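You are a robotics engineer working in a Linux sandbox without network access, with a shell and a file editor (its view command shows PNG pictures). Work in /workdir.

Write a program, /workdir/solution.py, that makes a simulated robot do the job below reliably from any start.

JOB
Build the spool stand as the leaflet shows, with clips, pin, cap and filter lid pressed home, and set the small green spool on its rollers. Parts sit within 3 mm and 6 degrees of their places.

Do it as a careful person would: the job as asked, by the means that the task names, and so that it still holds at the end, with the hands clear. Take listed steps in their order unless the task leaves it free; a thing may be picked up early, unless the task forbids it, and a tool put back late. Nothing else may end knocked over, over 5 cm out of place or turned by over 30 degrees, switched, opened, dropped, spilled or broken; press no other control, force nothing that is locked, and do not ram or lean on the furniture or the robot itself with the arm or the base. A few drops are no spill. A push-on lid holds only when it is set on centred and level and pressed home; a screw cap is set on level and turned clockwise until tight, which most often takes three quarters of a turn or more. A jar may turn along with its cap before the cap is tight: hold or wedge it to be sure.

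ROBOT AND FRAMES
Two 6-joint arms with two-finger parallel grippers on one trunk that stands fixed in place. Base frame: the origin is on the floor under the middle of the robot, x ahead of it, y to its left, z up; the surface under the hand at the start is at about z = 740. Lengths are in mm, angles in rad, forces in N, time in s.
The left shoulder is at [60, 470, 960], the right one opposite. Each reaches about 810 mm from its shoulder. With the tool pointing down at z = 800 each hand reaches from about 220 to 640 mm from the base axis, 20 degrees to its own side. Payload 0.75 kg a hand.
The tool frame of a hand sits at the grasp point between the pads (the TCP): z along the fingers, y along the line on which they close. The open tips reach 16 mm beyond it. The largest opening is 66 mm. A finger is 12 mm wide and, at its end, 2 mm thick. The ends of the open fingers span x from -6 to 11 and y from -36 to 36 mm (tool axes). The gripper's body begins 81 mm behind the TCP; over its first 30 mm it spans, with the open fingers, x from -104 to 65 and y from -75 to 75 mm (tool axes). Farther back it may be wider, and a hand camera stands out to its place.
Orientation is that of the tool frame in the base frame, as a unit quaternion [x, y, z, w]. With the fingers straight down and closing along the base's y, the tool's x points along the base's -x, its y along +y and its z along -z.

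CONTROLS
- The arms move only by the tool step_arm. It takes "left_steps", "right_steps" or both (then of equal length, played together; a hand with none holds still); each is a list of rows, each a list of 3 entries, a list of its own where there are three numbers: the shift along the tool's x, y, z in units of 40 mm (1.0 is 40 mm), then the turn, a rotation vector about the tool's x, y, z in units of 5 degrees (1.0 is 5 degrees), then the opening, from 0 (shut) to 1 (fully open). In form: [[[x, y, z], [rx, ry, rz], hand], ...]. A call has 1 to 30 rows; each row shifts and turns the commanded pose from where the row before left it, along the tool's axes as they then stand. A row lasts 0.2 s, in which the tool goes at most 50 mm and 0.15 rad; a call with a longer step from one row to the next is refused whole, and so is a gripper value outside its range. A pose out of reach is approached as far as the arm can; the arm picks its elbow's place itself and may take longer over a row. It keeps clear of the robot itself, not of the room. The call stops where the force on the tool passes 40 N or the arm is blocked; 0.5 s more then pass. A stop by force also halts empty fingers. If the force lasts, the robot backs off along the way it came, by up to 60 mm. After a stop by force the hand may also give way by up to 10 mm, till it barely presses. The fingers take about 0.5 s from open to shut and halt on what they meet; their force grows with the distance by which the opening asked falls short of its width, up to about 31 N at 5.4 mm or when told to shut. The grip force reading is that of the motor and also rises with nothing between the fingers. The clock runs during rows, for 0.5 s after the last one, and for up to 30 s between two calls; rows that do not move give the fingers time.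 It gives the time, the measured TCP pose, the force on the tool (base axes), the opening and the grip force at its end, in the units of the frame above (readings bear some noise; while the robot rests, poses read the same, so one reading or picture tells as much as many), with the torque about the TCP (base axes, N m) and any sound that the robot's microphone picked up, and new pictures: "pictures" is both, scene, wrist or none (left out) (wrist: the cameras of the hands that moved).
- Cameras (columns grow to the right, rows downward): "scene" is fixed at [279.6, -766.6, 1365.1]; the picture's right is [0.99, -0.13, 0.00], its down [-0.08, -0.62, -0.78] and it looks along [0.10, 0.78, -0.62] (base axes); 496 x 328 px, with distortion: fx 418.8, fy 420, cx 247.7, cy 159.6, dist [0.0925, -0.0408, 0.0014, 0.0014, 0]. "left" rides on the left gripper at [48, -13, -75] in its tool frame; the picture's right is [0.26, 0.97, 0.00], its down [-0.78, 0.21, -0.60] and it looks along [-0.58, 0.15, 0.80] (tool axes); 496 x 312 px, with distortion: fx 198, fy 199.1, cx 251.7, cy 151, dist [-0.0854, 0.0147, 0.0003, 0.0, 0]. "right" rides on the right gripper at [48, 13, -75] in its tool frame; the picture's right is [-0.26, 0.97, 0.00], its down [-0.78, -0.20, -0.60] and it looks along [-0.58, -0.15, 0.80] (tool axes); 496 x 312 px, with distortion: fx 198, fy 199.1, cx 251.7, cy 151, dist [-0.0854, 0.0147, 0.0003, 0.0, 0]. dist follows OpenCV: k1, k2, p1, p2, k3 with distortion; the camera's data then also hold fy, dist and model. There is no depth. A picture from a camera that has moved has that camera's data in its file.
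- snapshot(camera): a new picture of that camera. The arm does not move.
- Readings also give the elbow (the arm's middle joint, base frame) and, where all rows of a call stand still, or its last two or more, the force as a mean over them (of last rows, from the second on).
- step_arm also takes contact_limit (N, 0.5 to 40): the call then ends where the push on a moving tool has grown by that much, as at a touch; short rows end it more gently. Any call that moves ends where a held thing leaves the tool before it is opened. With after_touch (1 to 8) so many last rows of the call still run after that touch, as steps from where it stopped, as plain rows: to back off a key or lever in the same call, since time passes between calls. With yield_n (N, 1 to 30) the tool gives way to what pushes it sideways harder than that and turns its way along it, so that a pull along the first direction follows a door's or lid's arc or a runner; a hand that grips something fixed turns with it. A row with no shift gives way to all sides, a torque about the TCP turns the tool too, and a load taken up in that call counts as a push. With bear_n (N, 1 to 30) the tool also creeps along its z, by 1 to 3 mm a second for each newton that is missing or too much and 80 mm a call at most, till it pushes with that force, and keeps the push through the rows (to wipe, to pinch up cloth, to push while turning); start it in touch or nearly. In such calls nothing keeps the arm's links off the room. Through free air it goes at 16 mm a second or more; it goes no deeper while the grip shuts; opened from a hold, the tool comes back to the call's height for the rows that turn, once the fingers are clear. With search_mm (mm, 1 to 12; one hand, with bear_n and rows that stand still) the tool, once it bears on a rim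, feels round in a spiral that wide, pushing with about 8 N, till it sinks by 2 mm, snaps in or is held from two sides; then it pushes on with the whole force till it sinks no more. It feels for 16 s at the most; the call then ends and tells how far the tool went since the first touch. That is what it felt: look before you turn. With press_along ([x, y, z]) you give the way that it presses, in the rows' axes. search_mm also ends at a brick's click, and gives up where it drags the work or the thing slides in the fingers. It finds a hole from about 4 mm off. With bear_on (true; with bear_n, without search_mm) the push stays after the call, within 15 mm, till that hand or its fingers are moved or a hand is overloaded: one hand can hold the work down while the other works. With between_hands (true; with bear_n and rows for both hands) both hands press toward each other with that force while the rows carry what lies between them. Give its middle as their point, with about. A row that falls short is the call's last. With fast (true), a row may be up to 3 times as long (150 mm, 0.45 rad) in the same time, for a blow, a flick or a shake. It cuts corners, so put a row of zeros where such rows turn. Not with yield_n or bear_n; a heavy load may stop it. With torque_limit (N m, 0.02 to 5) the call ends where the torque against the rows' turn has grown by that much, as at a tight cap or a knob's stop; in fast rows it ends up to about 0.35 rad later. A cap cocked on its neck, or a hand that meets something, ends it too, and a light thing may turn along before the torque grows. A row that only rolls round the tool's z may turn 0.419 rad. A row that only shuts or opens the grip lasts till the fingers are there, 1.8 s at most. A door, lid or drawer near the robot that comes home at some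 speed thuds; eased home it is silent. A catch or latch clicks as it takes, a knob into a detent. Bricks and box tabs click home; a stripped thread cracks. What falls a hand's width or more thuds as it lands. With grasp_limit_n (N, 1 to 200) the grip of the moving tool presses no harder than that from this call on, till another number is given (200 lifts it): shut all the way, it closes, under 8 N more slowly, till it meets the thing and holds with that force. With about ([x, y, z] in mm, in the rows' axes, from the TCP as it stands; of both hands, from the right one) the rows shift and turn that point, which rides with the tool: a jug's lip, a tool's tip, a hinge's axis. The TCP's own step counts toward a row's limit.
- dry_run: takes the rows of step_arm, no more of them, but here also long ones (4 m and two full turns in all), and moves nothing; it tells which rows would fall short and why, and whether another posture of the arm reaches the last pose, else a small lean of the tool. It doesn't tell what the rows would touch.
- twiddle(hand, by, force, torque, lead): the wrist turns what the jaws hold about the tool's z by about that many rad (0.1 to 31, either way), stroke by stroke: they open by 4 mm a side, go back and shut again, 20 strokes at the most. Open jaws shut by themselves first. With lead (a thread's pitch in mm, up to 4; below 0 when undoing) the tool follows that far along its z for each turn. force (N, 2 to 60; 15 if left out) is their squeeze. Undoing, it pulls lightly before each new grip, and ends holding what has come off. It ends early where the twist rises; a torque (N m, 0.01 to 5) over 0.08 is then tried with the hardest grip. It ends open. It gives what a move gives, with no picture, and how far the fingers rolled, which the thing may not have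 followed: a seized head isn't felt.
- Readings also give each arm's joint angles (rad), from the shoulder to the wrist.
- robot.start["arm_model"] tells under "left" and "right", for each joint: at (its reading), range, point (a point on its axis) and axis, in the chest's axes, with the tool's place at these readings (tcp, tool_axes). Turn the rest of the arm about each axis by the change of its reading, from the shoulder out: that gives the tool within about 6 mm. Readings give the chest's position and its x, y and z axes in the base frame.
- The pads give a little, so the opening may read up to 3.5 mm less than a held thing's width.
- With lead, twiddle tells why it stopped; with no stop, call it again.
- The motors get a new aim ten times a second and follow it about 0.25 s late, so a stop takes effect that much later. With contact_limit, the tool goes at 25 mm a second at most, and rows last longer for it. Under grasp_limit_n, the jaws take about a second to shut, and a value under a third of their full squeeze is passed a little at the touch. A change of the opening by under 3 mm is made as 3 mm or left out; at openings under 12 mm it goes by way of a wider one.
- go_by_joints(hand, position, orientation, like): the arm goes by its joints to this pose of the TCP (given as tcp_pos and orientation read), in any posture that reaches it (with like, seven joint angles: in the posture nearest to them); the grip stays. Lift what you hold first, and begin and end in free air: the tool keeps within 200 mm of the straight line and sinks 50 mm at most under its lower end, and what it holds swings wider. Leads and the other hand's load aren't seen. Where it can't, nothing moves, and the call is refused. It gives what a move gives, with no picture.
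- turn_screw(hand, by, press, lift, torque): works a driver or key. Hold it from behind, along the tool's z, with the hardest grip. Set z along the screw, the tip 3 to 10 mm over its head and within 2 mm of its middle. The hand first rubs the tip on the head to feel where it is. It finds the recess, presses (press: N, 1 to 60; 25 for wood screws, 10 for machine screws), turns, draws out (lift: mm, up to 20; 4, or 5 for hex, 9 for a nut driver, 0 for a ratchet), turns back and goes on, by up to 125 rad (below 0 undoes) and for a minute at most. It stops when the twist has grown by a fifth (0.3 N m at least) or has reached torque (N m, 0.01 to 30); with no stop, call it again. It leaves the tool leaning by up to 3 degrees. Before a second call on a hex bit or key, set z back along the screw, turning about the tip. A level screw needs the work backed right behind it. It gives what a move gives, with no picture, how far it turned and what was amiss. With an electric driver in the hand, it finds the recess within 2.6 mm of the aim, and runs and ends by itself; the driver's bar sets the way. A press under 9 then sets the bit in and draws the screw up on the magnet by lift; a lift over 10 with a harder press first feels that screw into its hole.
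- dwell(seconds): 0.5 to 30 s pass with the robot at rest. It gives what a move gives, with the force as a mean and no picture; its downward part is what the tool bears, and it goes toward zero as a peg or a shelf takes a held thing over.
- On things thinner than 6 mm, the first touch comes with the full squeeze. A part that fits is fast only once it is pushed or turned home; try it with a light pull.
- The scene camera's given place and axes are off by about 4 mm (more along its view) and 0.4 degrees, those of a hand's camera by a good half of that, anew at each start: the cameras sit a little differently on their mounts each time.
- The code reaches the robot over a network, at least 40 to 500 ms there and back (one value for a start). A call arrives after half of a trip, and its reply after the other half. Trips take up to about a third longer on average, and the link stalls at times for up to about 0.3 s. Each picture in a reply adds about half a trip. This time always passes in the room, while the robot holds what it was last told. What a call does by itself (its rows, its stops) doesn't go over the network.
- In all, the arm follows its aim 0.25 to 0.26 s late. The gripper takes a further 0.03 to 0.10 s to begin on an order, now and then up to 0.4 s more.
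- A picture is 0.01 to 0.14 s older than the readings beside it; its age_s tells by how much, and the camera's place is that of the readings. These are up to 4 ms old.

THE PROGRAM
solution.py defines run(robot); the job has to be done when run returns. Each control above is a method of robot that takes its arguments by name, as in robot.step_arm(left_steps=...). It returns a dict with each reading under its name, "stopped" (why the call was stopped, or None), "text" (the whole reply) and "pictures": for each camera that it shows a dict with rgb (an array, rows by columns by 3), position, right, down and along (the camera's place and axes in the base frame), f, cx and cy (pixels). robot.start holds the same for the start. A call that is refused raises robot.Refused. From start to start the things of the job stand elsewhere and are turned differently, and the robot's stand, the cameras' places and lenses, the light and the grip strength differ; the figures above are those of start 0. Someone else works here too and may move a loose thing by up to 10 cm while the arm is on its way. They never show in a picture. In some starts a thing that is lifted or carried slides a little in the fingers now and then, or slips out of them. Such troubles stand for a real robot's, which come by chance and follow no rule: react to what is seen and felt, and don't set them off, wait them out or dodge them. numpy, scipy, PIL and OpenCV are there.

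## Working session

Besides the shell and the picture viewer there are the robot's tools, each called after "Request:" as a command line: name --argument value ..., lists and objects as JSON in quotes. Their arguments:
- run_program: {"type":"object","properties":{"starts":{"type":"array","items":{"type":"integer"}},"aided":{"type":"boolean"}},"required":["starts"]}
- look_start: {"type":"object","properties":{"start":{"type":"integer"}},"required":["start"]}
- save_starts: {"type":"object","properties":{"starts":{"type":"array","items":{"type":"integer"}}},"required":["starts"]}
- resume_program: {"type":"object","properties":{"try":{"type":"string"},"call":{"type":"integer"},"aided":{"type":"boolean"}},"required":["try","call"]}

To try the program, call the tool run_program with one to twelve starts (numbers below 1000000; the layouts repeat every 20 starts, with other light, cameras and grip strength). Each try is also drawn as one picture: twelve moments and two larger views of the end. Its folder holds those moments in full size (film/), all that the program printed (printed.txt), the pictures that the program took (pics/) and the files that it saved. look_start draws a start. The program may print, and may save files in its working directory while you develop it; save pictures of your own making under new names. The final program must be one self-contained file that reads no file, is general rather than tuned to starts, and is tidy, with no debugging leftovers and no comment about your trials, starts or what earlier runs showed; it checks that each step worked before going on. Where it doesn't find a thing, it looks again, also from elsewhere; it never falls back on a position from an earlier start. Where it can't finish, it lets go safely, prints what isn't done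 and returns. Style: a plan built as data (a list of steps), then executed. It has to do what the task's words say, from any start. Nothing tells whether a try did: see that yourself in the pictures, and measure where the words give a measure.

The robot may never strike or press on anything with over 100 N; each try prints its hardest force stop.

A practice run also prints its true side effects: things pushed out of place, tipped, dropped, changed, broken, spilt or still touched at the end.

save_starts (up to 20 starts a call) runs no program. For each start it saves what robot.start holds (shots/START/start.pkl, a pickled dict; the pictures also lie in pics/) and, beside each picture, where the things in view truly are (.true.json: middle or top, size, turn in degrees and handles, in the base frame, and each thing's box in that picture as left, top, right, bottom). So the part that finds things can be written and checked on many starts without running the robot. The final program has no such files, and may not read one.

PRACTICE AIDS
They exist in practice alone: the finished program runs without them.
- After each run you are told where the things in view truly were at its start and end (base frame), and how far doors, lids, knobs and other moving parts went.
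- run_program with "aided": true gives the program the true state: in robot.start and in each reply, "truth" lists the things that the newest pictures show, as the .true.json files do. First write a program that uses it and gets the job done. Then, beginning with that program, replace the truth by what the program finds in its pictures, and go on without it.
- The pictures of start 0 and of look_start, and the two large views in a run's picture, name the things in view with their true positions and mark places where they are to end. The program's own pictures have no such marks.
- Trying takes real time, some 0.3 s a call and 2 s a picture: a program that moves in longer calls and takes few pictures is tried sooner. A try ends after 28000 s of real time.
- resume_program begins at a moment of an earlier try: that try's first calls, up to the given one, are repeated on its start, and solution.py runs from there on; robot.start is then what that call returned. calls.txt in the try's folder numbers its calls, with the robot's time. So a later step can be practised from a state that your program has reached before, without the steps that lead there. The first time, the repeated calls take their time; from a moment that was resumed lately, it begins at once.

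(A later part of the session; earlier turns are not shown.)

```bash
cd /workdir && cat src/m_fit.py src/z_main.py dev/harness.py
```

```text
# ---------------------------------------------------------------- fitting one part

PLAY = spread((0.4, 0.3, 0.3), (1.5, 0.3, 0.3))
IN_SOCKET, ON_ROLLERS = spread((0.4, 0.4, 2), (2.5, 2.5, 1.5)), spread((0.5, 3, 1), (0.3, 0.3, 3))
ASIDE = [(0.0, 0.0)] * 3 + [(1 + k / 20) * np.array([np.cos(2.4 * k), np.sin(2.4 * k)]) * (k % 4 > 0) for k in range(1, 22)]


class Fitting:
    """One attempt at one step: a part is chosen, fetched, put in its place, and checked."""

    def __init__(self, shop, step, attempt):
        self.shop, self.sight, self.belief = shop, shop.sight, shop.belief
        self.step, self.part, self.attempt = step, step.part, attempt
        self.hand = self.body = self.grip = self.hold = self.seat = self.origin = None
        self.aside, self.slant, self.spare = (0, 0), step.slant, JOINT_SPARE
        self.unseen, self.blind = 0, False

    def run(self, candidates):
        self.choose(candidates)
        self.approach()
        try:
            self.pick()
            self.bring()
            self.insert()
        except (Trouble, self.hand.robot.Refused):
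            self.put_back()
            raise
        self.let_go(self.shop.base)
        self.look_after()
        if self.step.tamp and not self.hand.snapped:
            self.tamp()
        self.check()

    def hindrance(self, hand, T, opening, body):
        """A price for working in this pose, rising as the hand nears things or the ends of its reach."""
        if not (within_reach(hand.side, T, self.spare) and within_reach(hand.side, raised(T, 30), self.spare)):
            return np.inf
        q, room = joints_for(hand.side, T), self.shop.clearance(hand, T, opening, body)
        return max(0, 12 - room) ** 2 / 2 + 25 * max(0, 0.9 - q[2]) + 1.5 * abs(q[5]) + overhang(T) / 5

    def ways(self, hand, body, grip):
        """Each way for a hand to take a body to its place in this grip, with its price first."""
        prices, seats = {}, self.part.seats(self.step.place)
        for held, price in grip.holds():
            price += self.hindrance(hand, body.pose @ held, grip.opening, body)
            for seat, more in seats if np.isfinite(price) else []:
                T = self.shop.base.pose @ seat @ held
                key = tuple(np.round(T.ravel(), 2))
                if key not in prices:
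                    prices[key] = self.hindrance(hand, T, grip.width + 8, body)
                if np.isfinite(prices[key]):
                    yield price + more + prices[key], hand, body, grip, held, seat

    def choose(self, candidates):
        candidates = [body for body in candidates if body.carrier is self.shop.base] or candidates
        for self.spare in np.outer((1, 0.6, 0.3), JOINT_SPARE):
            ways = [way for hand in self.shop.hands.values() for body in candidates for grip in self.part.grips
                    for way in self.ways(hand, body, grip)]
            if ways:
                break
        else:
            raise Trouble("no hand reaches both the part and its place")
        self.spare = 0.6 * self.spare
        price, self.hand, self.body, self.grip, self.hold, self.seat = min(ways, key=lambda way: way[0])
        log('==', self.step.name, self.hand.side, 'price %.0f lean %.0f/%.0f' % (price, np.arccos(-self.hold[2, 2]) / DEG, np.arccos(-(self.seat @ self.hold)[2, 2]) / DEG) + '*' * (self.grip is not self.part.grips[0]))  # dev
        self.shop.use(self.hand.side)

    def spot(self, sees):
        """Whether the part is seen in the newest picture, or else from other sides, from where the hand comes back."""
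        hand, here = self.hand, self.hand.pose
        if sees():
            return True
        seen = any(self.shop.look_at(hand, self.body.position[:2], 160, swing) and sees() for swing in (30, -30))
        log('spot', seen); shot(self.shop, hand, self.body.kind + '_spot', True)  # dev
        self.shop.travel(hand, here, here[2, 3])
        return seen

    def sees_loose(self):
        hand, body = self.hand, self.body
        seen = self.sight.track(hand, body, STRAYED)
        return (not seen or body.kind == "clip") and self.sight.relocate(hand, body) or seen

    def sees_seated(self):
        self.sight.track(self.hand, self.shop.base, NUDGED)
        return self.sight.track_seated(self.hand, self.body, inverse(self.shop.base.pose) @ self.place(), self.height(),
                                       ON_ROLLERS if self.step.within else IN_SOCKET)

    def approach(self):
        """Goes over the part and makes sure from close by that it is there as believed."""
        hand, body, expected = self.hand, self.body, self.body.pose
        hand.grip, T = self.grip.opening, expected @ self.hold
        self.shop.travel(hand, lifted(hand.side, T, T[2, 3] + 50), T[2, 3] + 50, look=True)
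        seen = self.spot(self.sees_loose if body.carrier is None else self.sees_seated)
        off = gap(expected, body.pose)
        log('hover', seen, '%.2f' % self.sight.worth, fmt(off)); shot(self.shop, hand, body.kind + '_hover', True)  # dev
        if not seen:
            self.shop.forget(body)
        if not seen or np.linalg.norm(off[:2]) > 15 or (body.kind in SYMMETRY and abs(off[5]) > 15 * DEG):
            raise Trouble("the part is not as it was")
        if body.kind not in SYMMETRY:
            self.hold = spin(Z, -off[5]) @ self.hold
            self.seat = self.seat @ spin(Z, off[5])

    def pick(self):
        hand, body = self.hand, self.body
        hand.go(raised(body.pose @ self.hold, 25), body.pose @ self.hold, speed=80, look=True)
        seen = self.sight.track(hand, body, STRAYED)
        log('around', seen, '%.2f' % self.sight.worth, fmt(gap(hand.pose, body.pose @ self.hold))); shot(self.shop, hand, body.kind + '_around', True)  # dev
        hand.settle(body.pose @ self.hold, 1.3)
        hand.set_grip(0, look=True)
        self.belief.doubt(body, spread((1.0, 1.0, 0.2), (0.7, 0.7, 1.5)))
        seen = self.sight.track(hand, body, STRAYED)
        log('shut', hand.opening, hand.squeeze, seen, '%.2f' % self.sight.worth, fmt(gap(hand.pose, body.pose @ self.hold))); shot(self.shop, hand, body.kind + '_shut', True)  # dev
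        self.expect_held()
        if body.kind != "holder":
            self.sight.vacated.append((body.position, body.shape.radius + 15))
        self.origin, body.kind = (body.kind, body.pose), self.part.kind
        self.belief.hand_over(body, hand)
        self.belief.doubt(body, spread(0.3, 1.0))
        hand.go(raised(hand.pose, 30), speed=80, free=False)
        self.expect_held()

    def expect_held(self):
        if not self.grip.fills(self.hand):
            raise Trouble("the part is not in the fingers")

    def place(self):
        """The part's place in the room, as the part that it rides on stands now."""
        base, guide = self.shop.base, self.guide()
        if guide is None:
            return base.pose @ self.seat
        return shift(*(guide.pose @ inverse(self.shop.seats[guide]) @ self.seat)[:3, 3]) @ pose(
            turn=(base.pose @ self.seat)[:3, :3])

    def guide(self):
        guides = [body for body in self.shop.seats if body.kind == self.step.rides_on]
        return min(guides, key=lambda body: np.linalg.norm((body.value - self.seat)[:3, 3]), default=None)

    def goal(self, height, along=0.0, slant=0.0):
        """The tool's pose with the part this high above its place; a slant lowers the end that lies along."""
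        return shift(*self.aside, height) @ self.place() @ shift(along) @ spin(Y, slant * DEG) @ inverse(self.body.value)

    def entry(self, height):
        """The goal on the way in, on which a slanted part keeps its low corner clear of the seat's end."""
        return self.goal(height, -0.8 * self.slant, self.slant)

    def height(self):
        return self.body.position[2] - self.place()[2, 3]

    def sight_seat(self):
        """Tracks the base and the guide in the newest picture."""
        self.expect_held()
        self.belief.doubt(self.shop.base, spread((0.2, 0.2, 0), (0, 0, 0.1)))
        seen = self.sight.track(self.hand, self.shop.base, NUDGED)
        worths = [self.sight.worth * seen]  # dev
        if self.blind and not seen and self.shop.watch(self.hand):
            self.belief.doubt(self.body, spread(0.3, 0.3))
            self.sight.track(self.shop.hands[OTHER[self.hand.side]], self.body)
            worths += [self.sight.worth]  # dev
        if self.guide() is not None:
            self.belief.doubt(self.guide(), PLAY / 2)
            seen = self.sight.track(self.hand, self.guide())
            worths += [self.sight.worth * seen]  # dev
        log('seat', ' '.join('%.2f' % w for w in worths), fmt(gap(self.place(), self.body.pose))); shot(self.shop, self.hand, self.body.kind + '_seat', True)  # dev

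    def sight_load(self):
        """Tracks the held part in the newest picture; a part that stays out of sight needs a new grip."""
        self.belief.doubt(self.body, spread((0.1, 0.03, 0.05), (0.1, 0.3, 0.1)))
        self.unseen = 0 if self.sight.track_load(self.hand, self.body) else self.unseen + 1
        log('load %.2f' % self.sight.worth, fmt(gap(inverse(self.hold), self.body.value))); shot(self.shop, self.hand, self.body.kind + '_load', True)  # dev
        if self.unseen > 4 or self.shop.clearance(self.hand, self.goal(self.step.end), self.grip.width, self.body) < 0:
            raise Trouble("the part has shifted in the fingers")

    def above(self):
        return lifted(self.hand.side, self.goal(0), self.goal(self.step.mouth + 32)[2, 3])

    def carry_over(self):
        """Takes the part over its seat, turned another way if it is held so that the planned one has become hard."""
        def price(seat):
            T = self.shop.base.pose @ seat @ inverse(self.body.value)
            return self.hindrance(self.hand, T, self.grip.width + 8, self.body)

        seat, _ = min([(self.seat, -30)] + self.part.seats(self.step.place), key=lambda way: price(way[0]) + way[1])
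        if price(seat) > 250:
            raise Trouble("the place cannot be reached with the part held like this")
        if seat is not self.seat: log('reseat %.0f -> %.0f' % (price(self.seat), price(seat)))  # dev
        self.seat = seat
        self.shop.use(self.hand.side)
        self.shop.travel(self.hand, self.above(), self.above()[2, 3], look=True)
        self.expect_held()

    def bring(self):
        """Carries the part over its seat, and follows the base if that has been moved meanwhile."""
        self.carry_over()
        self.blind = not self.shop.see_base(self.hand)
        if self.hand.view is None or self.astray():
            self.carry_over()

    def astray(self):
        off = gap(self.hand.pose, self.above())
        return np.linalg.norm(off[:2]) > 15 or np.linalg.norm(off[3:]) > 8 * DEG

    def aim(self):
        """From over the seat: looks at the seat and the part, and moves on until the part hangs right."""
        for _ in range(3):
            self.sight_seat()
            self.sight_load()
            if not self.astray():
                return
            self.carry_over()

    def insert(self):
        """Puts the part home, backing off and aiming anew whenever it catches on the way."""
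        step = self.step
        for self.aside in ASIDE:
            if self.enter() and self.lower() and (not step.press or self.press() or step.tamp):
                return
            self.back_off()
            self.slant *= -1
        raise Trouble("the part does not go home")

    def back_off(self):
        hand = self.hand
        hand.go(self.entry(self.step.mouth + 7), self.above(), speed=80, look=not hand.adrift, free=not hand.adrift)
        if hand.adrift:
            hand.resync()
            hand.go(self.above(), look=True)

    def sink(self, goal, height, gate):
        """Sends the part down to a height, and pushes if it stops just short of the gate; tells whether it passed that."""
        for push, short in ((0, np.inf), (5, 2.5)):
            if 0 < self.height() - gate < short and not self.hand.snapped:
                self.hand.go(goal(self.height() - 2.5 if push else height), speed=30, push=push, free=False)
                log('try', '%.1f' % gate, fmt(gap(self.place(), self.body.pose)), self.hand.force, notes(self.hand))  # dev
                self.expect_held()
        return self.hand.snapped or self.height() < gate

    def enter(self):
        """Lowers the part past the mouth of its seat; a slanted one slides to the seat's end to get its other corner in."""
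        def at_end(height):
            return self.goal(height, 0.5 * self.slant, self.slant)

        hand, step = self.hand, self.step
        self.aim()
        hand.go(self.entry(step.mouth + 7), speed=60, look=True)
        self.sight_seat()
        gate = max(step.mouth - 3.5, step.tight + 2)
        if step.within:
            hand.settle(self.goal(step.mouth), (step.within / 2, step.within / 2, 3))
        if step.seek:
            return self.seek(gate)
        entered = self.sink(self.entry, step.mouth - 5.5, gate)
        if entered and self.slant:
            hand.go(at_end(step.mouth - 6), speed=15, free=False)
            return self.sink(at_end, step.mouth - 12, step.mouth - 9)
        return entered

    def seek(self, gate):
        """Sets the part on the mouth of its seat and, unless it drops in at once, feels round for the way in."""
        self.hand.go(self.goal(self.step.mouth - 4), speed=30, free=False)
        log('try', '%.1f' % gate, fmt(gap(self.place(), self.body.pose)), self.hand.force, notes(self.hand))  # dev
        if self.height() > gate:
            self.hand.feel_round(self.step.seek)
            log('search', '%.1f' % gate, fmt(gap(self.place(), self.body.pose)), self.hand.force, notes(self.hand))  # dev
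        self.expect_held()
        return self.hand.snapped or self.height() < gate

    def lower(self):
        """Takes the part down in stages to where it rests, gets tight or is let go; tells whether it got there."""
        stages = np.linspace(self.height(), self.step.end, int(max(self.height() - self.step.end, 0) / 10) + 2)[1:]
        return all(self.sink(self.goal, height - 1.5, height + 2.5) for height in stages)

    def bear_down(self, goal, height, force):
        """Pushes harder and harder, till a snap is heard or the fingers slide past; tells whether it snapped."""
        for push in np.arange(8, force + 1, 6):
            if not self.hand.snapped and height() > -4:
                self.hand.go(goal(max(height() - 2.5, -1.5)), speed=30, push=push, free=False)
                log('press', push, fmt(gap(goal(0), self.hand.pose)), self.hand.force, notes(self.hand))  # dev
        return self.hand.snapped

    def press(self):
        self.bear_down(self.goal, self.height, self.step.press)
        self.expect_held()
        return self.hand.snapped

    def tamp(self):
        """Presses a part that stands loose in its seat home with the shut finger tips, as upright as they can."""
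        def goal(height, lean):
            tips = hold(spot + height * Z, heading(hand.pose) + np.pi, lean)
            return tips @ shift(np.clip(-35 * lean, -3, 3))

        hand, top = self.hand, self.body.shape.high[2] * Z
        spot = np.r_[carry(self.body.pose, top)[:2], carry(self.place(), top)[2]]
        leans = [lean * DEG for lean in range(0, 46, 3) if within_reach(hand.side, goal(0, lean * DEG))]
        if not leans or self.body.pose[2, 2] < np.cos(7 * DEG):
            raise Trouble("the part does not stand upright in its seat")
        over = partial(goal, lean=leans[0])
        hand.go(over(35), speed=80, free=not hand.adrift)
        hand.set_grip(0)
        hand.resync()
        hand.settle(over(self.step.tight + 7), 1.2)
        hand.go(over(self.step.tight - 2), speed=30, free=False)
        log('tamp', fmt(gap(over(0), hand.pose)))  # dev
        self.bear_down(over, lambda: gap(over(0), hand.pose)[2], self.step.tamp)
        hand.go(over(15), speed=60, free=False)
        hand.grip = self.grip.opening
        hand.go(over(35), speed=60, look=True)
        self.look_after()

    def let_go(self, carrier):
        hand = self.hand
        if self.body.carrier is hand:
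            self.belief.hand_over(self.body, carrier)
        hand.go(hand.pose, free=False)
        hand.set_grip(self.grip.width + 12)
        hand.go(raised(hand.pose, 45), speed=80, look=True, free=False)

    def put_back(self):
        """Takes a part that is still in the fingers back to where it came from."""
        hand, body = self.hand, self.body
        lost = not self.grip.fills(hand)
        if body.carrier is hand and not lost:
            body.kind, place = self.origin
            self.shop.use(hand.side)
            self.shop.travel(hand, raised(place @ inverse(body.value), 25), 900.0)
            hand.go(place @ inverse(body.value), speed=30, free=False)
        self.let_go(None)
        if lost:
            self.shop.forget(body)

    def look_after(self):
        """Tracks the part that has been left in its seat."""
        hand, body = self.hand, self.body
        self.shop.use(hand.side)
        body.correct(np.r_[0, 0, (0 if hand.snapped else self.step.tight) - self.height(), 0, 0, 0])
        self.unseen = int(not (self.sees_seated() if hand.snapped else self.spot(self.sees_seated)))
        log('left', not self.unseen, '%.2f' % self.sight.worth, fmt(gap(self.seat, body.value)), 'snapped' * hand.snapped); shot(self.shop, hand, body.kind + '_left', True)  # dev

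    def check(self):
        """Makes sure that the part sits in its place; from then on it counts as part of the stand."""
        hand, body, step = self.hand, self.body, self.step
        if step.press and not hand.snapped:
            raise Trouble("the part has not snapped home")
        if not hand.snapped and not self.unseen and self.height() > 3:
            raise Trouble("the part stands proud of its place")
        ends = (body.value - self.seat)[1, 3] + np.array(both(NOTCH_X / 2)) * body.value[0, 1]
        if step.within and not self.unseen and np.abs(ends).max() > step.within + 0.3 * self.attempt:
            raise Trouble("the part sits off its middle")
        self.shop.seats[body] = body.value = self.seat
        self.belief.reset(body, PLAY)


# ---------------------------------------------------------------- the job

ATTEMPTS = 6


def carry_out(shop, step, needed):
    """Does one step of the plan, in several attempts if need be."""
    part, near = step.part, np.array([400.0, 0.6 * shoulder(step.part.side)[1]])
    for attempt in range(1, ATTEMPTS + 1):
        fitting = Fitting(shop, step, attempt)
        try:
            shop.find_base(part.side)
            shop.search(part.side, near, lambda: len(shop.loose(*part.kinds)) >= needed)
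            if not shop.loose(*part.kinds):
                raise Trouble("the part is nowhere to be seen")
            return fitting.run(shop.loose(*part.kinds)[:needed])
        except Trouble as trouble:
            print(f"{step.name}, attempt {attempt}: {trouble}")
            if fitting.body is None or attempt == ATTEMPTS:
                raise
            near = fitting.body.position[:2]


def due(shop, undone):
    """The steps for the leaflet's next kind of part, the seat farthest from the shoulder first."""
    return sorted((step for step in undone if step.part is undone[0].part),
                  key=lambda step: -np.linalg.norm(carry(shop.base.pose, step.place) - shoulder(step.part.side)))


def run(robot):
    robot = Tap(robot)  # dev
    shop, undone = Shop(robot), list(PLAN)
    try:
        for side in ("right", "left"):
            shop.look_around(side, SURVEY)
        log(' '.join('%s%s' % (b.kind, b.position[:2]) for b in shop.sight.bodies))  # dev
        shop.position_base()
        while undone:
            dump(shop, 'ck%03d.pkl' % robot.calls)  # dev
            steps = due(shop, undone)
            carry_out(shop, steps[0], len(steps))
            undone.remove(steps[0])
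    except (Trouble, robot.Refused) as trouble:
        print(f"Giving up: {trouble}. Not done: {', '.join(step.name for step in undone)}.")
    else:
        print("The spool stand is built and the spool is on its rollers.")
    for hand in shop.hands.values():
        shop.park(hand)
    finish(shop)  # dev


# ================================================================ DEV HARNESS
import io, pickle, time, traceback, os
np.set_printoptions(suppress=True, precision=1, linewidth=170)


TAPS = []
REPLIES = []


class Tap:
    def __init__(self, robot, calls=0):
        self._robot, self.calls, self.pics, self.last = robot, calls, 0, robot.start
        TAPS[:] = [self]

    def __getattr__(self, name):
        f = getattr(self._robot, name)
        if name not in ("step_arm", "dwell", "go_by_joints", "snapshot", "dry_run", "twiddle"):
            return f

        def call(*a, **k):
            self.calls += 1
            r = f(*a, **k)
            self.last = r
            REPLIES.append((self.calls, name, k, r))
            self.pics += len(r.get("pictures") or {})
            return r
        return call


class Pk(pickle.Pickler):
    def persistent_id(self, o):
        if isinstance(o, Tap) or type(o).__name__ == 'NoRobot':
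            return ("robot", "")
        if isinstance(o, type) and globals().get(o.__name__) is o and o.__module__ == __name__:
            return ("cls", o.__name__)
        return None


class NoRobot:
    calls = 0


def dump(obj, name):
    with open(name, "wb") as f:
        Pk(f, 4).dump(obj)


def load(name, robot=None):
    class Un(pickle.Unpickler):
        def persistent_load(self, p):
            return (robot or NoRobot()) if p[0] == "robot" else globals()[p[1]]
    with open(name, "rb") as f:
        return Un(f).load()


def _view_state(v):
    d = dict(v.__dict__)
    d["light"] = np.float16(d["light"])
    return d


def _view_restore(v, d):
    v.__dict__.update(d)
    v.light = np.float32(v.light)


View.__getstate__, View.__setstate__ = _view_state, _view_restore
Hand.__getstate__ = lambda h: {**h.__dict__, "reply": {k: v for k, v in h.reply.items() if k != "pictures"}}


def draw(hand, sightings, scale=2, hidden=True):
    v = hand.view
    im = (np.clip(v.light, 0, 1) ** (1 / 2.4) * 255).astype(np.uint8)[..., ::-1].copy()
    im = cv2.resize(im, None, fx=scale, fy=scale, interpolation=cv2.INTER_CUBIC)
    for b, e in sightings:
        T = inverse(hand.camera.pose) @ b.pose
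        px = v.project(carry(T, e.points))
        good = (np.abs(e.misses(v, T)[0]) < 1) & (e.strength > 0.1) if e.strength is not None else np.ones(len(px), bool)
        for p, g in zip(px, good):
            cv2.circle(im, tuple(int(a) for a in np.rint(((p + 0.5) * scale - 0.5) * 8)), 6, (0, 255, 0) if g else (0, 0, 255), -1, cv2.LINE_AA, 3)
    return im[::-1, ::-1].copy()


def overlay(sight, hand, scale=2, bodies=None):
    out = []
    sight.mask_fingers(hand)
    for b in (sight.bodies if bodies is None else bodies):
        placed = sight.placed(hand, b)
        if carry(placed[0][1], b.shape.middle)[2] > 10:
            e = visible_edges(hand.view, placed, 0)
            if len(e.points) > 1:
                e.search(hand.view, placed[0][1], 2)
                out.append((b, e))
    return draw(hand, out, scale)


def shot(shop, hand, tag, state=False):
    if hand.view is None:
        return
    name = "v%04d_%s" % (hand.robot.calls, tag)
    cv2.imwrite(name + ".jpg", overlay(shop.sight, hand), [cv2.IMWRITE_JPEG_QUALITY, 88])
    if state:
        shots, shop.ground.shots = shop.ground.shots, []
        dump(shop, name + ".pkl")
        shop.ground.shots = shots


def fmt(g):
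    return "[%.1f %.1f %.1f | %.1f %.1f %.1f]" % (*g[:3], *(np.asarray(g[3:]) / DEG))


def raw(hand, tag):
    cv2.imwrite("r%04d_%s.png" % (hand.robot.calls, tag), hand.reply["pictures"][hand.side]["rgb"][::-1, ::-1, 2::-1])


def resume(robot, path):
    robot = Tap(robot, int(''.join(c for c in os.path.basename(path) if c.isdigit())[:4]))
    return robot, load('/workdir/runs/' + path, robot)


def notes(hand):
    return ' / '.join(l for l in hand.reply['text'].split('\n') if not l.startswith(('left_', 'right_', 'chest', 'time_s')) and 'joints allow' not in l and 'picture' not in l and 'stops so far' not in l)


LOG = []
_send = Hand.send


def _logged_send(self, commands, look=False, **options):
    ok = _send(self, commands, look, **options)
    r = self.reply
    LOG.append(dict(call=self.robot.calls, side=self.side, command=self.command, reading=self.reading, force=self.force, pose=self.pose,
                    torque=np.array(r[self.side + "_torque"]), notes=notes(self), options=options, t=r["time_s"], ok=ok, last=commands[-1]))
    return ok


Hand.send = _logged_send


def save_log():
    pickle.dump(LOG, open('log.pkl', 'wb'))
    pickle.dump([TAPS[0]._robot.start] + REPLIES, open('replies.pkl', 'wb'))


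def log(*a):
    print('%3d' % (TAPS[0].calls if TAPS else 0), *a)


def finish(shop):
    save_log()
    for side in ('right', 'left'):
        pass
    print('.' + '\n' * 2500)
```

```bash
cd /workdir && ls runs/035_start67 | head -100 | tr '\n' ' '; echo; grep -vE '^\s*$' runs/035_start67/printed.txt | head -30 | cut -c1-250; grep -n -E 'lid|forget|recal' runs/035_start67/printed.txt | cut -c1-200 | head -30
```

```text
calls.txt ck033.pkl ck052.pkl ck068.pkl ck085.pkl ck099.pkl ck114.pkl ck133.pkl ck155.pkl ck170.pkl ck183.pkl ck198.pkl film film.png log.pkl pics printed.txt replies.pkl solution.py v0006_stock.jpg v0007_stock.jpg v0008_stock.jpg v0009_stock.jpg v0010_stock.jpg v0011_stock.jpg v0013_stock.jpg v0014_stock.jpg v0015_stock.jpg v0016_stock.jpg v0017_stock.jpg v0018_stock.jpg v0033_stock.jpg v0034_cheek_hover.jpg v0034_cheek_hover.pkl v0035_cheek_around.jpg v0035_cheek_around.pkl v0037_cheek_shut.jpg v0037_cheek_shut.pkl v0039_cheek_load.jpg v0039_cheek_load.pkl v0039_cheek_seat.jpg v0039_cheek_seat.pkl v0040_cheek_seat.jpg v0040_cheek_seat.pkl v0042_cheek_load.jpg v0042_cheek_load.pkl v0042_cheek_seat.jpg v0042_cheek_seat.pkl v0043_cheek_seat.jpg v0043_cheek_seat.pkl v0052_cheek_left.jpg v0052_cheek_left.pkl v0054_cheek_hover.jpg v0054_cheek_hover.pkl v0055_cheek_around.jpg v0055_cheek_around.pkl v0058_cheek_shut.jpg v0058_cheek_shut.pkl v0060_cheek_load.jpg v0060_cheek_load.pkl v0060_cheek_seat.jpg v0060_cheek_seat.pkl v0061_cheek_seat.jpg v0061_cheek_seat.pkl v0068_cheek_left.jpg v0068_cheek_left.pkl v0069_roller_hover.jpg v0069_roller_hover.pkl v0070_roller_around.jpg v0070_roller_around.pkl v0075_roller_shut.jpg v0075_roller_shut.pkl v0077_roller_load.jpg v0077_roller_load.pkl v0077_roller_seat.jpg v0077_roller_seat.pkl v0078_roller_seat.jpg v0078_roller_seat.pkl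 v0085_roller_left.jpg v0085_roller_left.pkl v0086_roller_hover.jpg v0086_roller_hover.pkl v0087_roller_around.jpg v0087_roller_around.pkl v0089_roller_shut.jpg v0089_roller_shut.pkl v0091_roller_load.jpg v0091_roller_load.pkl v0091_roller_seat.jpg v0091_roller_seat.pkl v0092_roller_seat.jpg v0092_roller_seat.pkl v0099_roller_left.jpg v0099_roller_left.pkl v0101_clip_hover.jpg v0101_clip_hover.pkl v0102_clip_around.jpg v0102_clip_around.pkl v0104_clip_shut.jpg v0104_clip_shut.pkl 
  6 found base [440.9 -29.  760. ] 1.00 0.98
  6 found pot [ 402.6 -236.2  744. ] 1.00 0.67
  6 found wad [ 404.6 -305.2  744. ] 1.00 0.76
  6 found holder [ 478.2 -232.3  744. ] 0.96 0.82
  7 found cheek [341.4 285.1 744. ] 0.71 0.83
  7 found clip [ 341.5 -236.9  744. ] 0.95 0.75
  9 found clip [ 359.4 -399.2  744. ] 0.86 0.83
  9 found clip [ 348.2 -289.6  744. ] 1.00 0.92
  9 found clip [ 354.  -344.1  744. ] 0.86 0.83
  9 found pot [ 431.3 -372.9  744. ] 0.94 0.87
  9 found cap [ 506.7 -368.3  744. ] 1.00 0.80
  9 found pulley [ 499.7 -293.8  744. ] 0.96 0.81
 13 found cheek [374.7 333.9 744. ] 0.77 0.86
 13 found roller [355.4 239.3 758. ] 0.76 0.93
 13 found roller [367.2 185.9 758. ] 0.79 0.90
 16 found spool [467.7 304.5 813.9] 0.98 0.91
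 18 base[429.9 -10.9] pot[ 411.9 -221.9] wad[ 420.5 -291.3] holder[ 486.1 -212.4] cheek[320.6 299.8] clip[ 336.6 -226.4] clip[ 358.4 -390.5] clip[ 343.8 -281.2] clip[ 350.7 -335.6] pot[ 426.3 -355.6] cap[ 504.2 -356.2] pulley[ 495.2 -282. ] cheek[374
 18 route 38 [429.9 -10.9 111.6] [381.9 -26.9 -23.4] 36 -> 0 38 left
 19 route 38 [429.3 -10.3 111.7] [381.3 -26.3 -23.3] 36 -> 0 38 left
 25 base down [-1.0 1.6 -1.2 | 0.2 0.0 -0.2]
 30 slid [-3.2 -1.5 -1.2 | 0.5 -0.0 -0.4] [ 12.2 -16.5  -3.6]
 30 slid [-3.3 -1.1 -1.4 | 0.5 -0.0 -0.4] [ 12.2 -16.5  -3.6] 
 33 route 6 [384.6 -34.5 -12.2] [376.6 -26.5 -17.2] 4 -> 0 6 right
 33 == cheek in its slot left price 9 lean 10/10
 34 hover True 0.57 [0.1 0.5 1.5 | -0.2 0.5 0.1]
 35 around True 0.57 [-1.0 0.7 1.1 | -0.5 0.2 0.4]
 37 shut 6.4 31.1 True 0.69 [-1.9 8.1 -1.8 | -0.3 1.3 0.0]
 39 seat 0.95 [-2.0 3.6 46.4 | 0.5 0.4 -0.0]
 39 load 0.76 [22.1 -0.6 3.5 | 0.4 -0.4 0.0]
 40 seat 1.00 [-5.8 1.1 23.1 | 1.4 4.8 0.1]
21: 30 slid [-3.2 -1.5 -1.2 | 0.5 -0.0 -0.4] [ 12.2 -16.5  -3.6]
22: 30 slid [-3.3 -1.1 -1.4 | 0.5 -0.0 -0.4] [ 12.2 -16.5  -3.6] 
168:221 recalibrated 0.94
169:lid on the pot, attempt 1: the part is nowhere to be seen
170:Giving up: the part is nowhere to be seen. Not done: lid on the pot, pin in its hole, pulley on the pin, cap on the pin, spool on the rollers.
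```

```bash
cd /workdir && cat tmp/sum.py tmp/tr.py tmp/ed.py tmp/crop.py dev_vis.py tmp/final.py tmp/moved.py
```

```text
import sys,glob,re
for d in sorted(glob.glob(f'/workdir/runs/{sys.argv[1]}*/')):
    L=[l.rstrip() for l in open(d+'printed.txt') if l.strip()]
    print('##',d.split('/')[-2]);cur='';out=[]
    for l in L:
        w=l.split()
        if len(w)<2 or w[1]=='found':continue
        if w[1]=='==': out.append(f"{w[0]}:{w[2]}({w[-5][0]}{w[-3]},{w[-1]})");continue
        if w[1] in('try','tamp','press','search'):
            if out: out[-1]+={'try':'t','tamp':'T','search':'s','press':'p'}[w[1]]
            if 'stopped' in l and w[1]!='search': out.append('\n   !'+l[:200]+'\n  ')
        elif w[1] in ('hover','around','shut'):
            if 'False' in l and out: out[-1]+=w[1][0].upper()
        elif w[1]=='seat':
            if ' 0.00 ' in l.split('[')[0] and out: out[-1]+='?'+''.join('01'[x!='0.00'] for x in l.split('[')[0].split()[2:])
        elif w[1]=='load':
            v=[float(x) for x in re.findall(r'-?[\d.]+',l.split('[')[1])]
            out[-1]+='!' if w[2]=='0.00' else '.'
            if max(abs(v[0]),abs(v[2]))>3.5 or abs(v[4])>6: out[-1]+='<%.0f,%.0f,%.0f>'%(v[0],v[2],v[4])
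        elif w[1]=='left':
            if 'False' in l: out[-1]+='L'
        elif w[1] in('aim','slid','route','watch') or w[1:3]==['base','down']: pass
        elif w[1].startswith('base['): out.append('%d things\n  '%l.count('['))
        else: out.append('\n   !'+l[:150]+'\n  ')
    print('  ',re.sub(r'\n\s*\n','\n',' '.join(out)))
import pickle,sys
R=pickle.load(open(f'/workdir/runs/{sys.argv[1]}/replies.pkl','rb'))
a,b=int(sys.argv[3]),int(sys.argv[4])
for c,name,k,r in R[1:]:
    if a<=c<=b:
        t=r.get('truth') or []
        t=t['things'] if isinstance(t,dict) else t
        s='left' if 'left_steps' in k or k.get('hand')=='left' else 'right'
        txt=' / '.join(l for l in r['text'].split('\n') if not l.startswith(('left_', 'right_', 'chest', 'time_s')) and 'joints allow' not in l and 'picture' not in l and 'stops so far' not in l)
        print(c,name[:4],s[0],r[s+'_tcp_pos'],r[s+'_opening'],[(x['centre'],x.get('yaw')) for x in t if sys.argv[2] in x['name']],txt[:110])
def _p(f): return f if '/' in f else '/workdir/src/'+f+'.py'
def sub(f,a,b,n=1):
    f=_p(f);s=open(f).read();assert s.count(a)>=1,(f,a);open(f,'w').write(s.replace(a,b,n))
def between(f,a,b,new):
    f=_p(f);s=open(f).read();i=s.index(a);j=s.index(b,i+1) if b else len(s);open(f,'w').write(s[:i]+new+s[j:])
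exec(open('/workdir/dev_vis.py').read())
# crop.py kind half cols files...
kind=sys.argv[1].split(',');half=int(sys.argv[2]);cols=int(sys.argv[3]);k=1320//cols//(2*half) or 1
ims=[]
for f in sys.argv[4:]:
    shop=load(f);h=shop.hands[shop.working]
    bs=[b for b in shop.sight.bodies if b.kind in kind]
    b=min(bs,key=lambda b:np.linalg.norm(b.position-h.position))
    c=h.view.project(carry(inverse(h.camera.pose)@b.pose,b.shape.middle));c=(h.view.size-1-c).astype(int)
    im=overlay(shop.sight,h,k) if not os.environ.get('RAW') else draw(h,[],k)
    im=np.pad(im,((half*k,half*k),(half*k,half*k),(0,0)))[c[1]*k:(c[1]+2*half)*k,c[0]*k:(c[0]+2*half)*k].copy()
    cv2.putText(im,f.split('start')[1][:-4],(4,14),0,0.45,(0,255,255),1);ims.append(im)
while len(ims)%cols: ims.append(ims[0]*0)
cv2.imwrite('/workdir/tmp/m.png',np.vstack([np.hstack(ims[i:i+cols]) for i in range(0,len(ims),cols)]))
import glob,pickle,sys,time,json
for f in sorted(glob.glob('/workdir/src/[a-y]*.py'))+['/workdir/dev/harness.py']: exec(compile(open(f).read(),f,'exec'))
from tools_montage import montage
np.set_printoptions(suppress=True,precision=2,linewidth=170)
NAMES={'spool stand base':'base','side cheek':'cheek','spool roller':'roller','filter pot':'pot','filter wad':'wad','guide pulley':'pulley','small green spool':'spool','axle clip':'clip','filter lid':'lid','pulley pin':'holder','pin cap':'cap'}
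def start_truth(i):
    T={}
    for c in ['scene','left','right']:
        for t in json.load(open(f'/workdir/shots/{i%20}/pics/000_{c}.true.json'))['things']:
            if t['name'] in NAMES: T[(t['name'],tuple(t['centre']))]=(NAMES[t['name']],flat(*t['centre'][:2],REST_HEIGHT.get(NAMES[t['name']],744),t['yaw']*DEG))
    return list(T.values())
def error_of(b,truth):
    c=[T for k,T in truth if k==b.kind]
    if not c: return np.full(4,np.nan)
    T=min(c,key=lambda T:np.linalg.norm(T[:3,3]-b.position))
    return np.r_[b.position-T[:3,3],wrap(heading(b.pose)-heading(T),SYMMETRY.get(b.kind,1e-3)*DEG)/DEG]
import pickle,sys,glob,re,numpy as np
# last true place of each part in the base's frame
np.set_printoptions(suppress=True,precision=0,linewidth=200)
for d in sorted(sum([glob.glob(f'/workdir/runs/{a}*/') for a in sys.argv[1:]],[])):
    R=pickle.load(open(d+'replies.pkl','rb'));base=sp=None
    for c,name,k,r in R[1:]:
        for t in r.get('truth') or []:
            if t['name']=='spool stand base': base=t
            if 'green' in t['name']: sp=t
    a=np.radians(base['yaw']);p=np.array(sp['centre'])-base['centre']
    print(d[14:-1],'spool x %.1f y %.1f z %.0f yaw %.0f'%(p[0]*np.cos(a)+p[1]*np.sin(a)+47.5,-p[0]*np.sin(a)+p[1]*np.cos(a),sp['centre'][2],(sp['yaw']-base['yaw']+90)%180-90),sp['tilt'])
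import pickle,sys,glob,re,numpy as np
for d in sorted(sum([glob.glob(f'/workdir/runs/{a}*/') for a in sys.argv[1:]],[])):
    try:R=pickle.load(open(d+'replies.pkl','rb'))
    except Exception as e: continue
    steps={int(l.split()[0]):l.split()[2] for l in open(d+'printed.txt') if ' == ' in l}
    slid=[int(l.split()[0]) for l in open(d+'printed.txt') if ' slid ' in l]
    last={};out=[];names=set()
    for c,name,k,r in [(0,'',{},R[0])]+R[1:]:
        for t in r.get('truth') or []:
            n=t['name'];names.add(n)
            if 'tray' in n or 'base' in n or n=='small green spool' or 'leaflet' in n:
                key=n+('L' if t['centre'][1]>0 else 'R')*('tray' in n)
                p=np.array(t['centre'])
                if key in last and np.linalg.norm(p-last[key][1])>6 and not('base' in n and any(last[key][0]<=s<=c for s in slid)) and not('green' in n and abs(p[2]-814)+abs(last[key][1][2]-814)>3):
                    st=[v for s,v in steps.items() if s<c][-1:]
                    out.append(f"{key[-9:]} {last[key][0]}-{c}{st} d{(p-last[key][1])[:2]} {t['yaw']-last[key][2]:.0f}deg")
                last[key]=c,p,t['yaw']
    print(d[14:-1],' | '.join(out))
print(names)
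```

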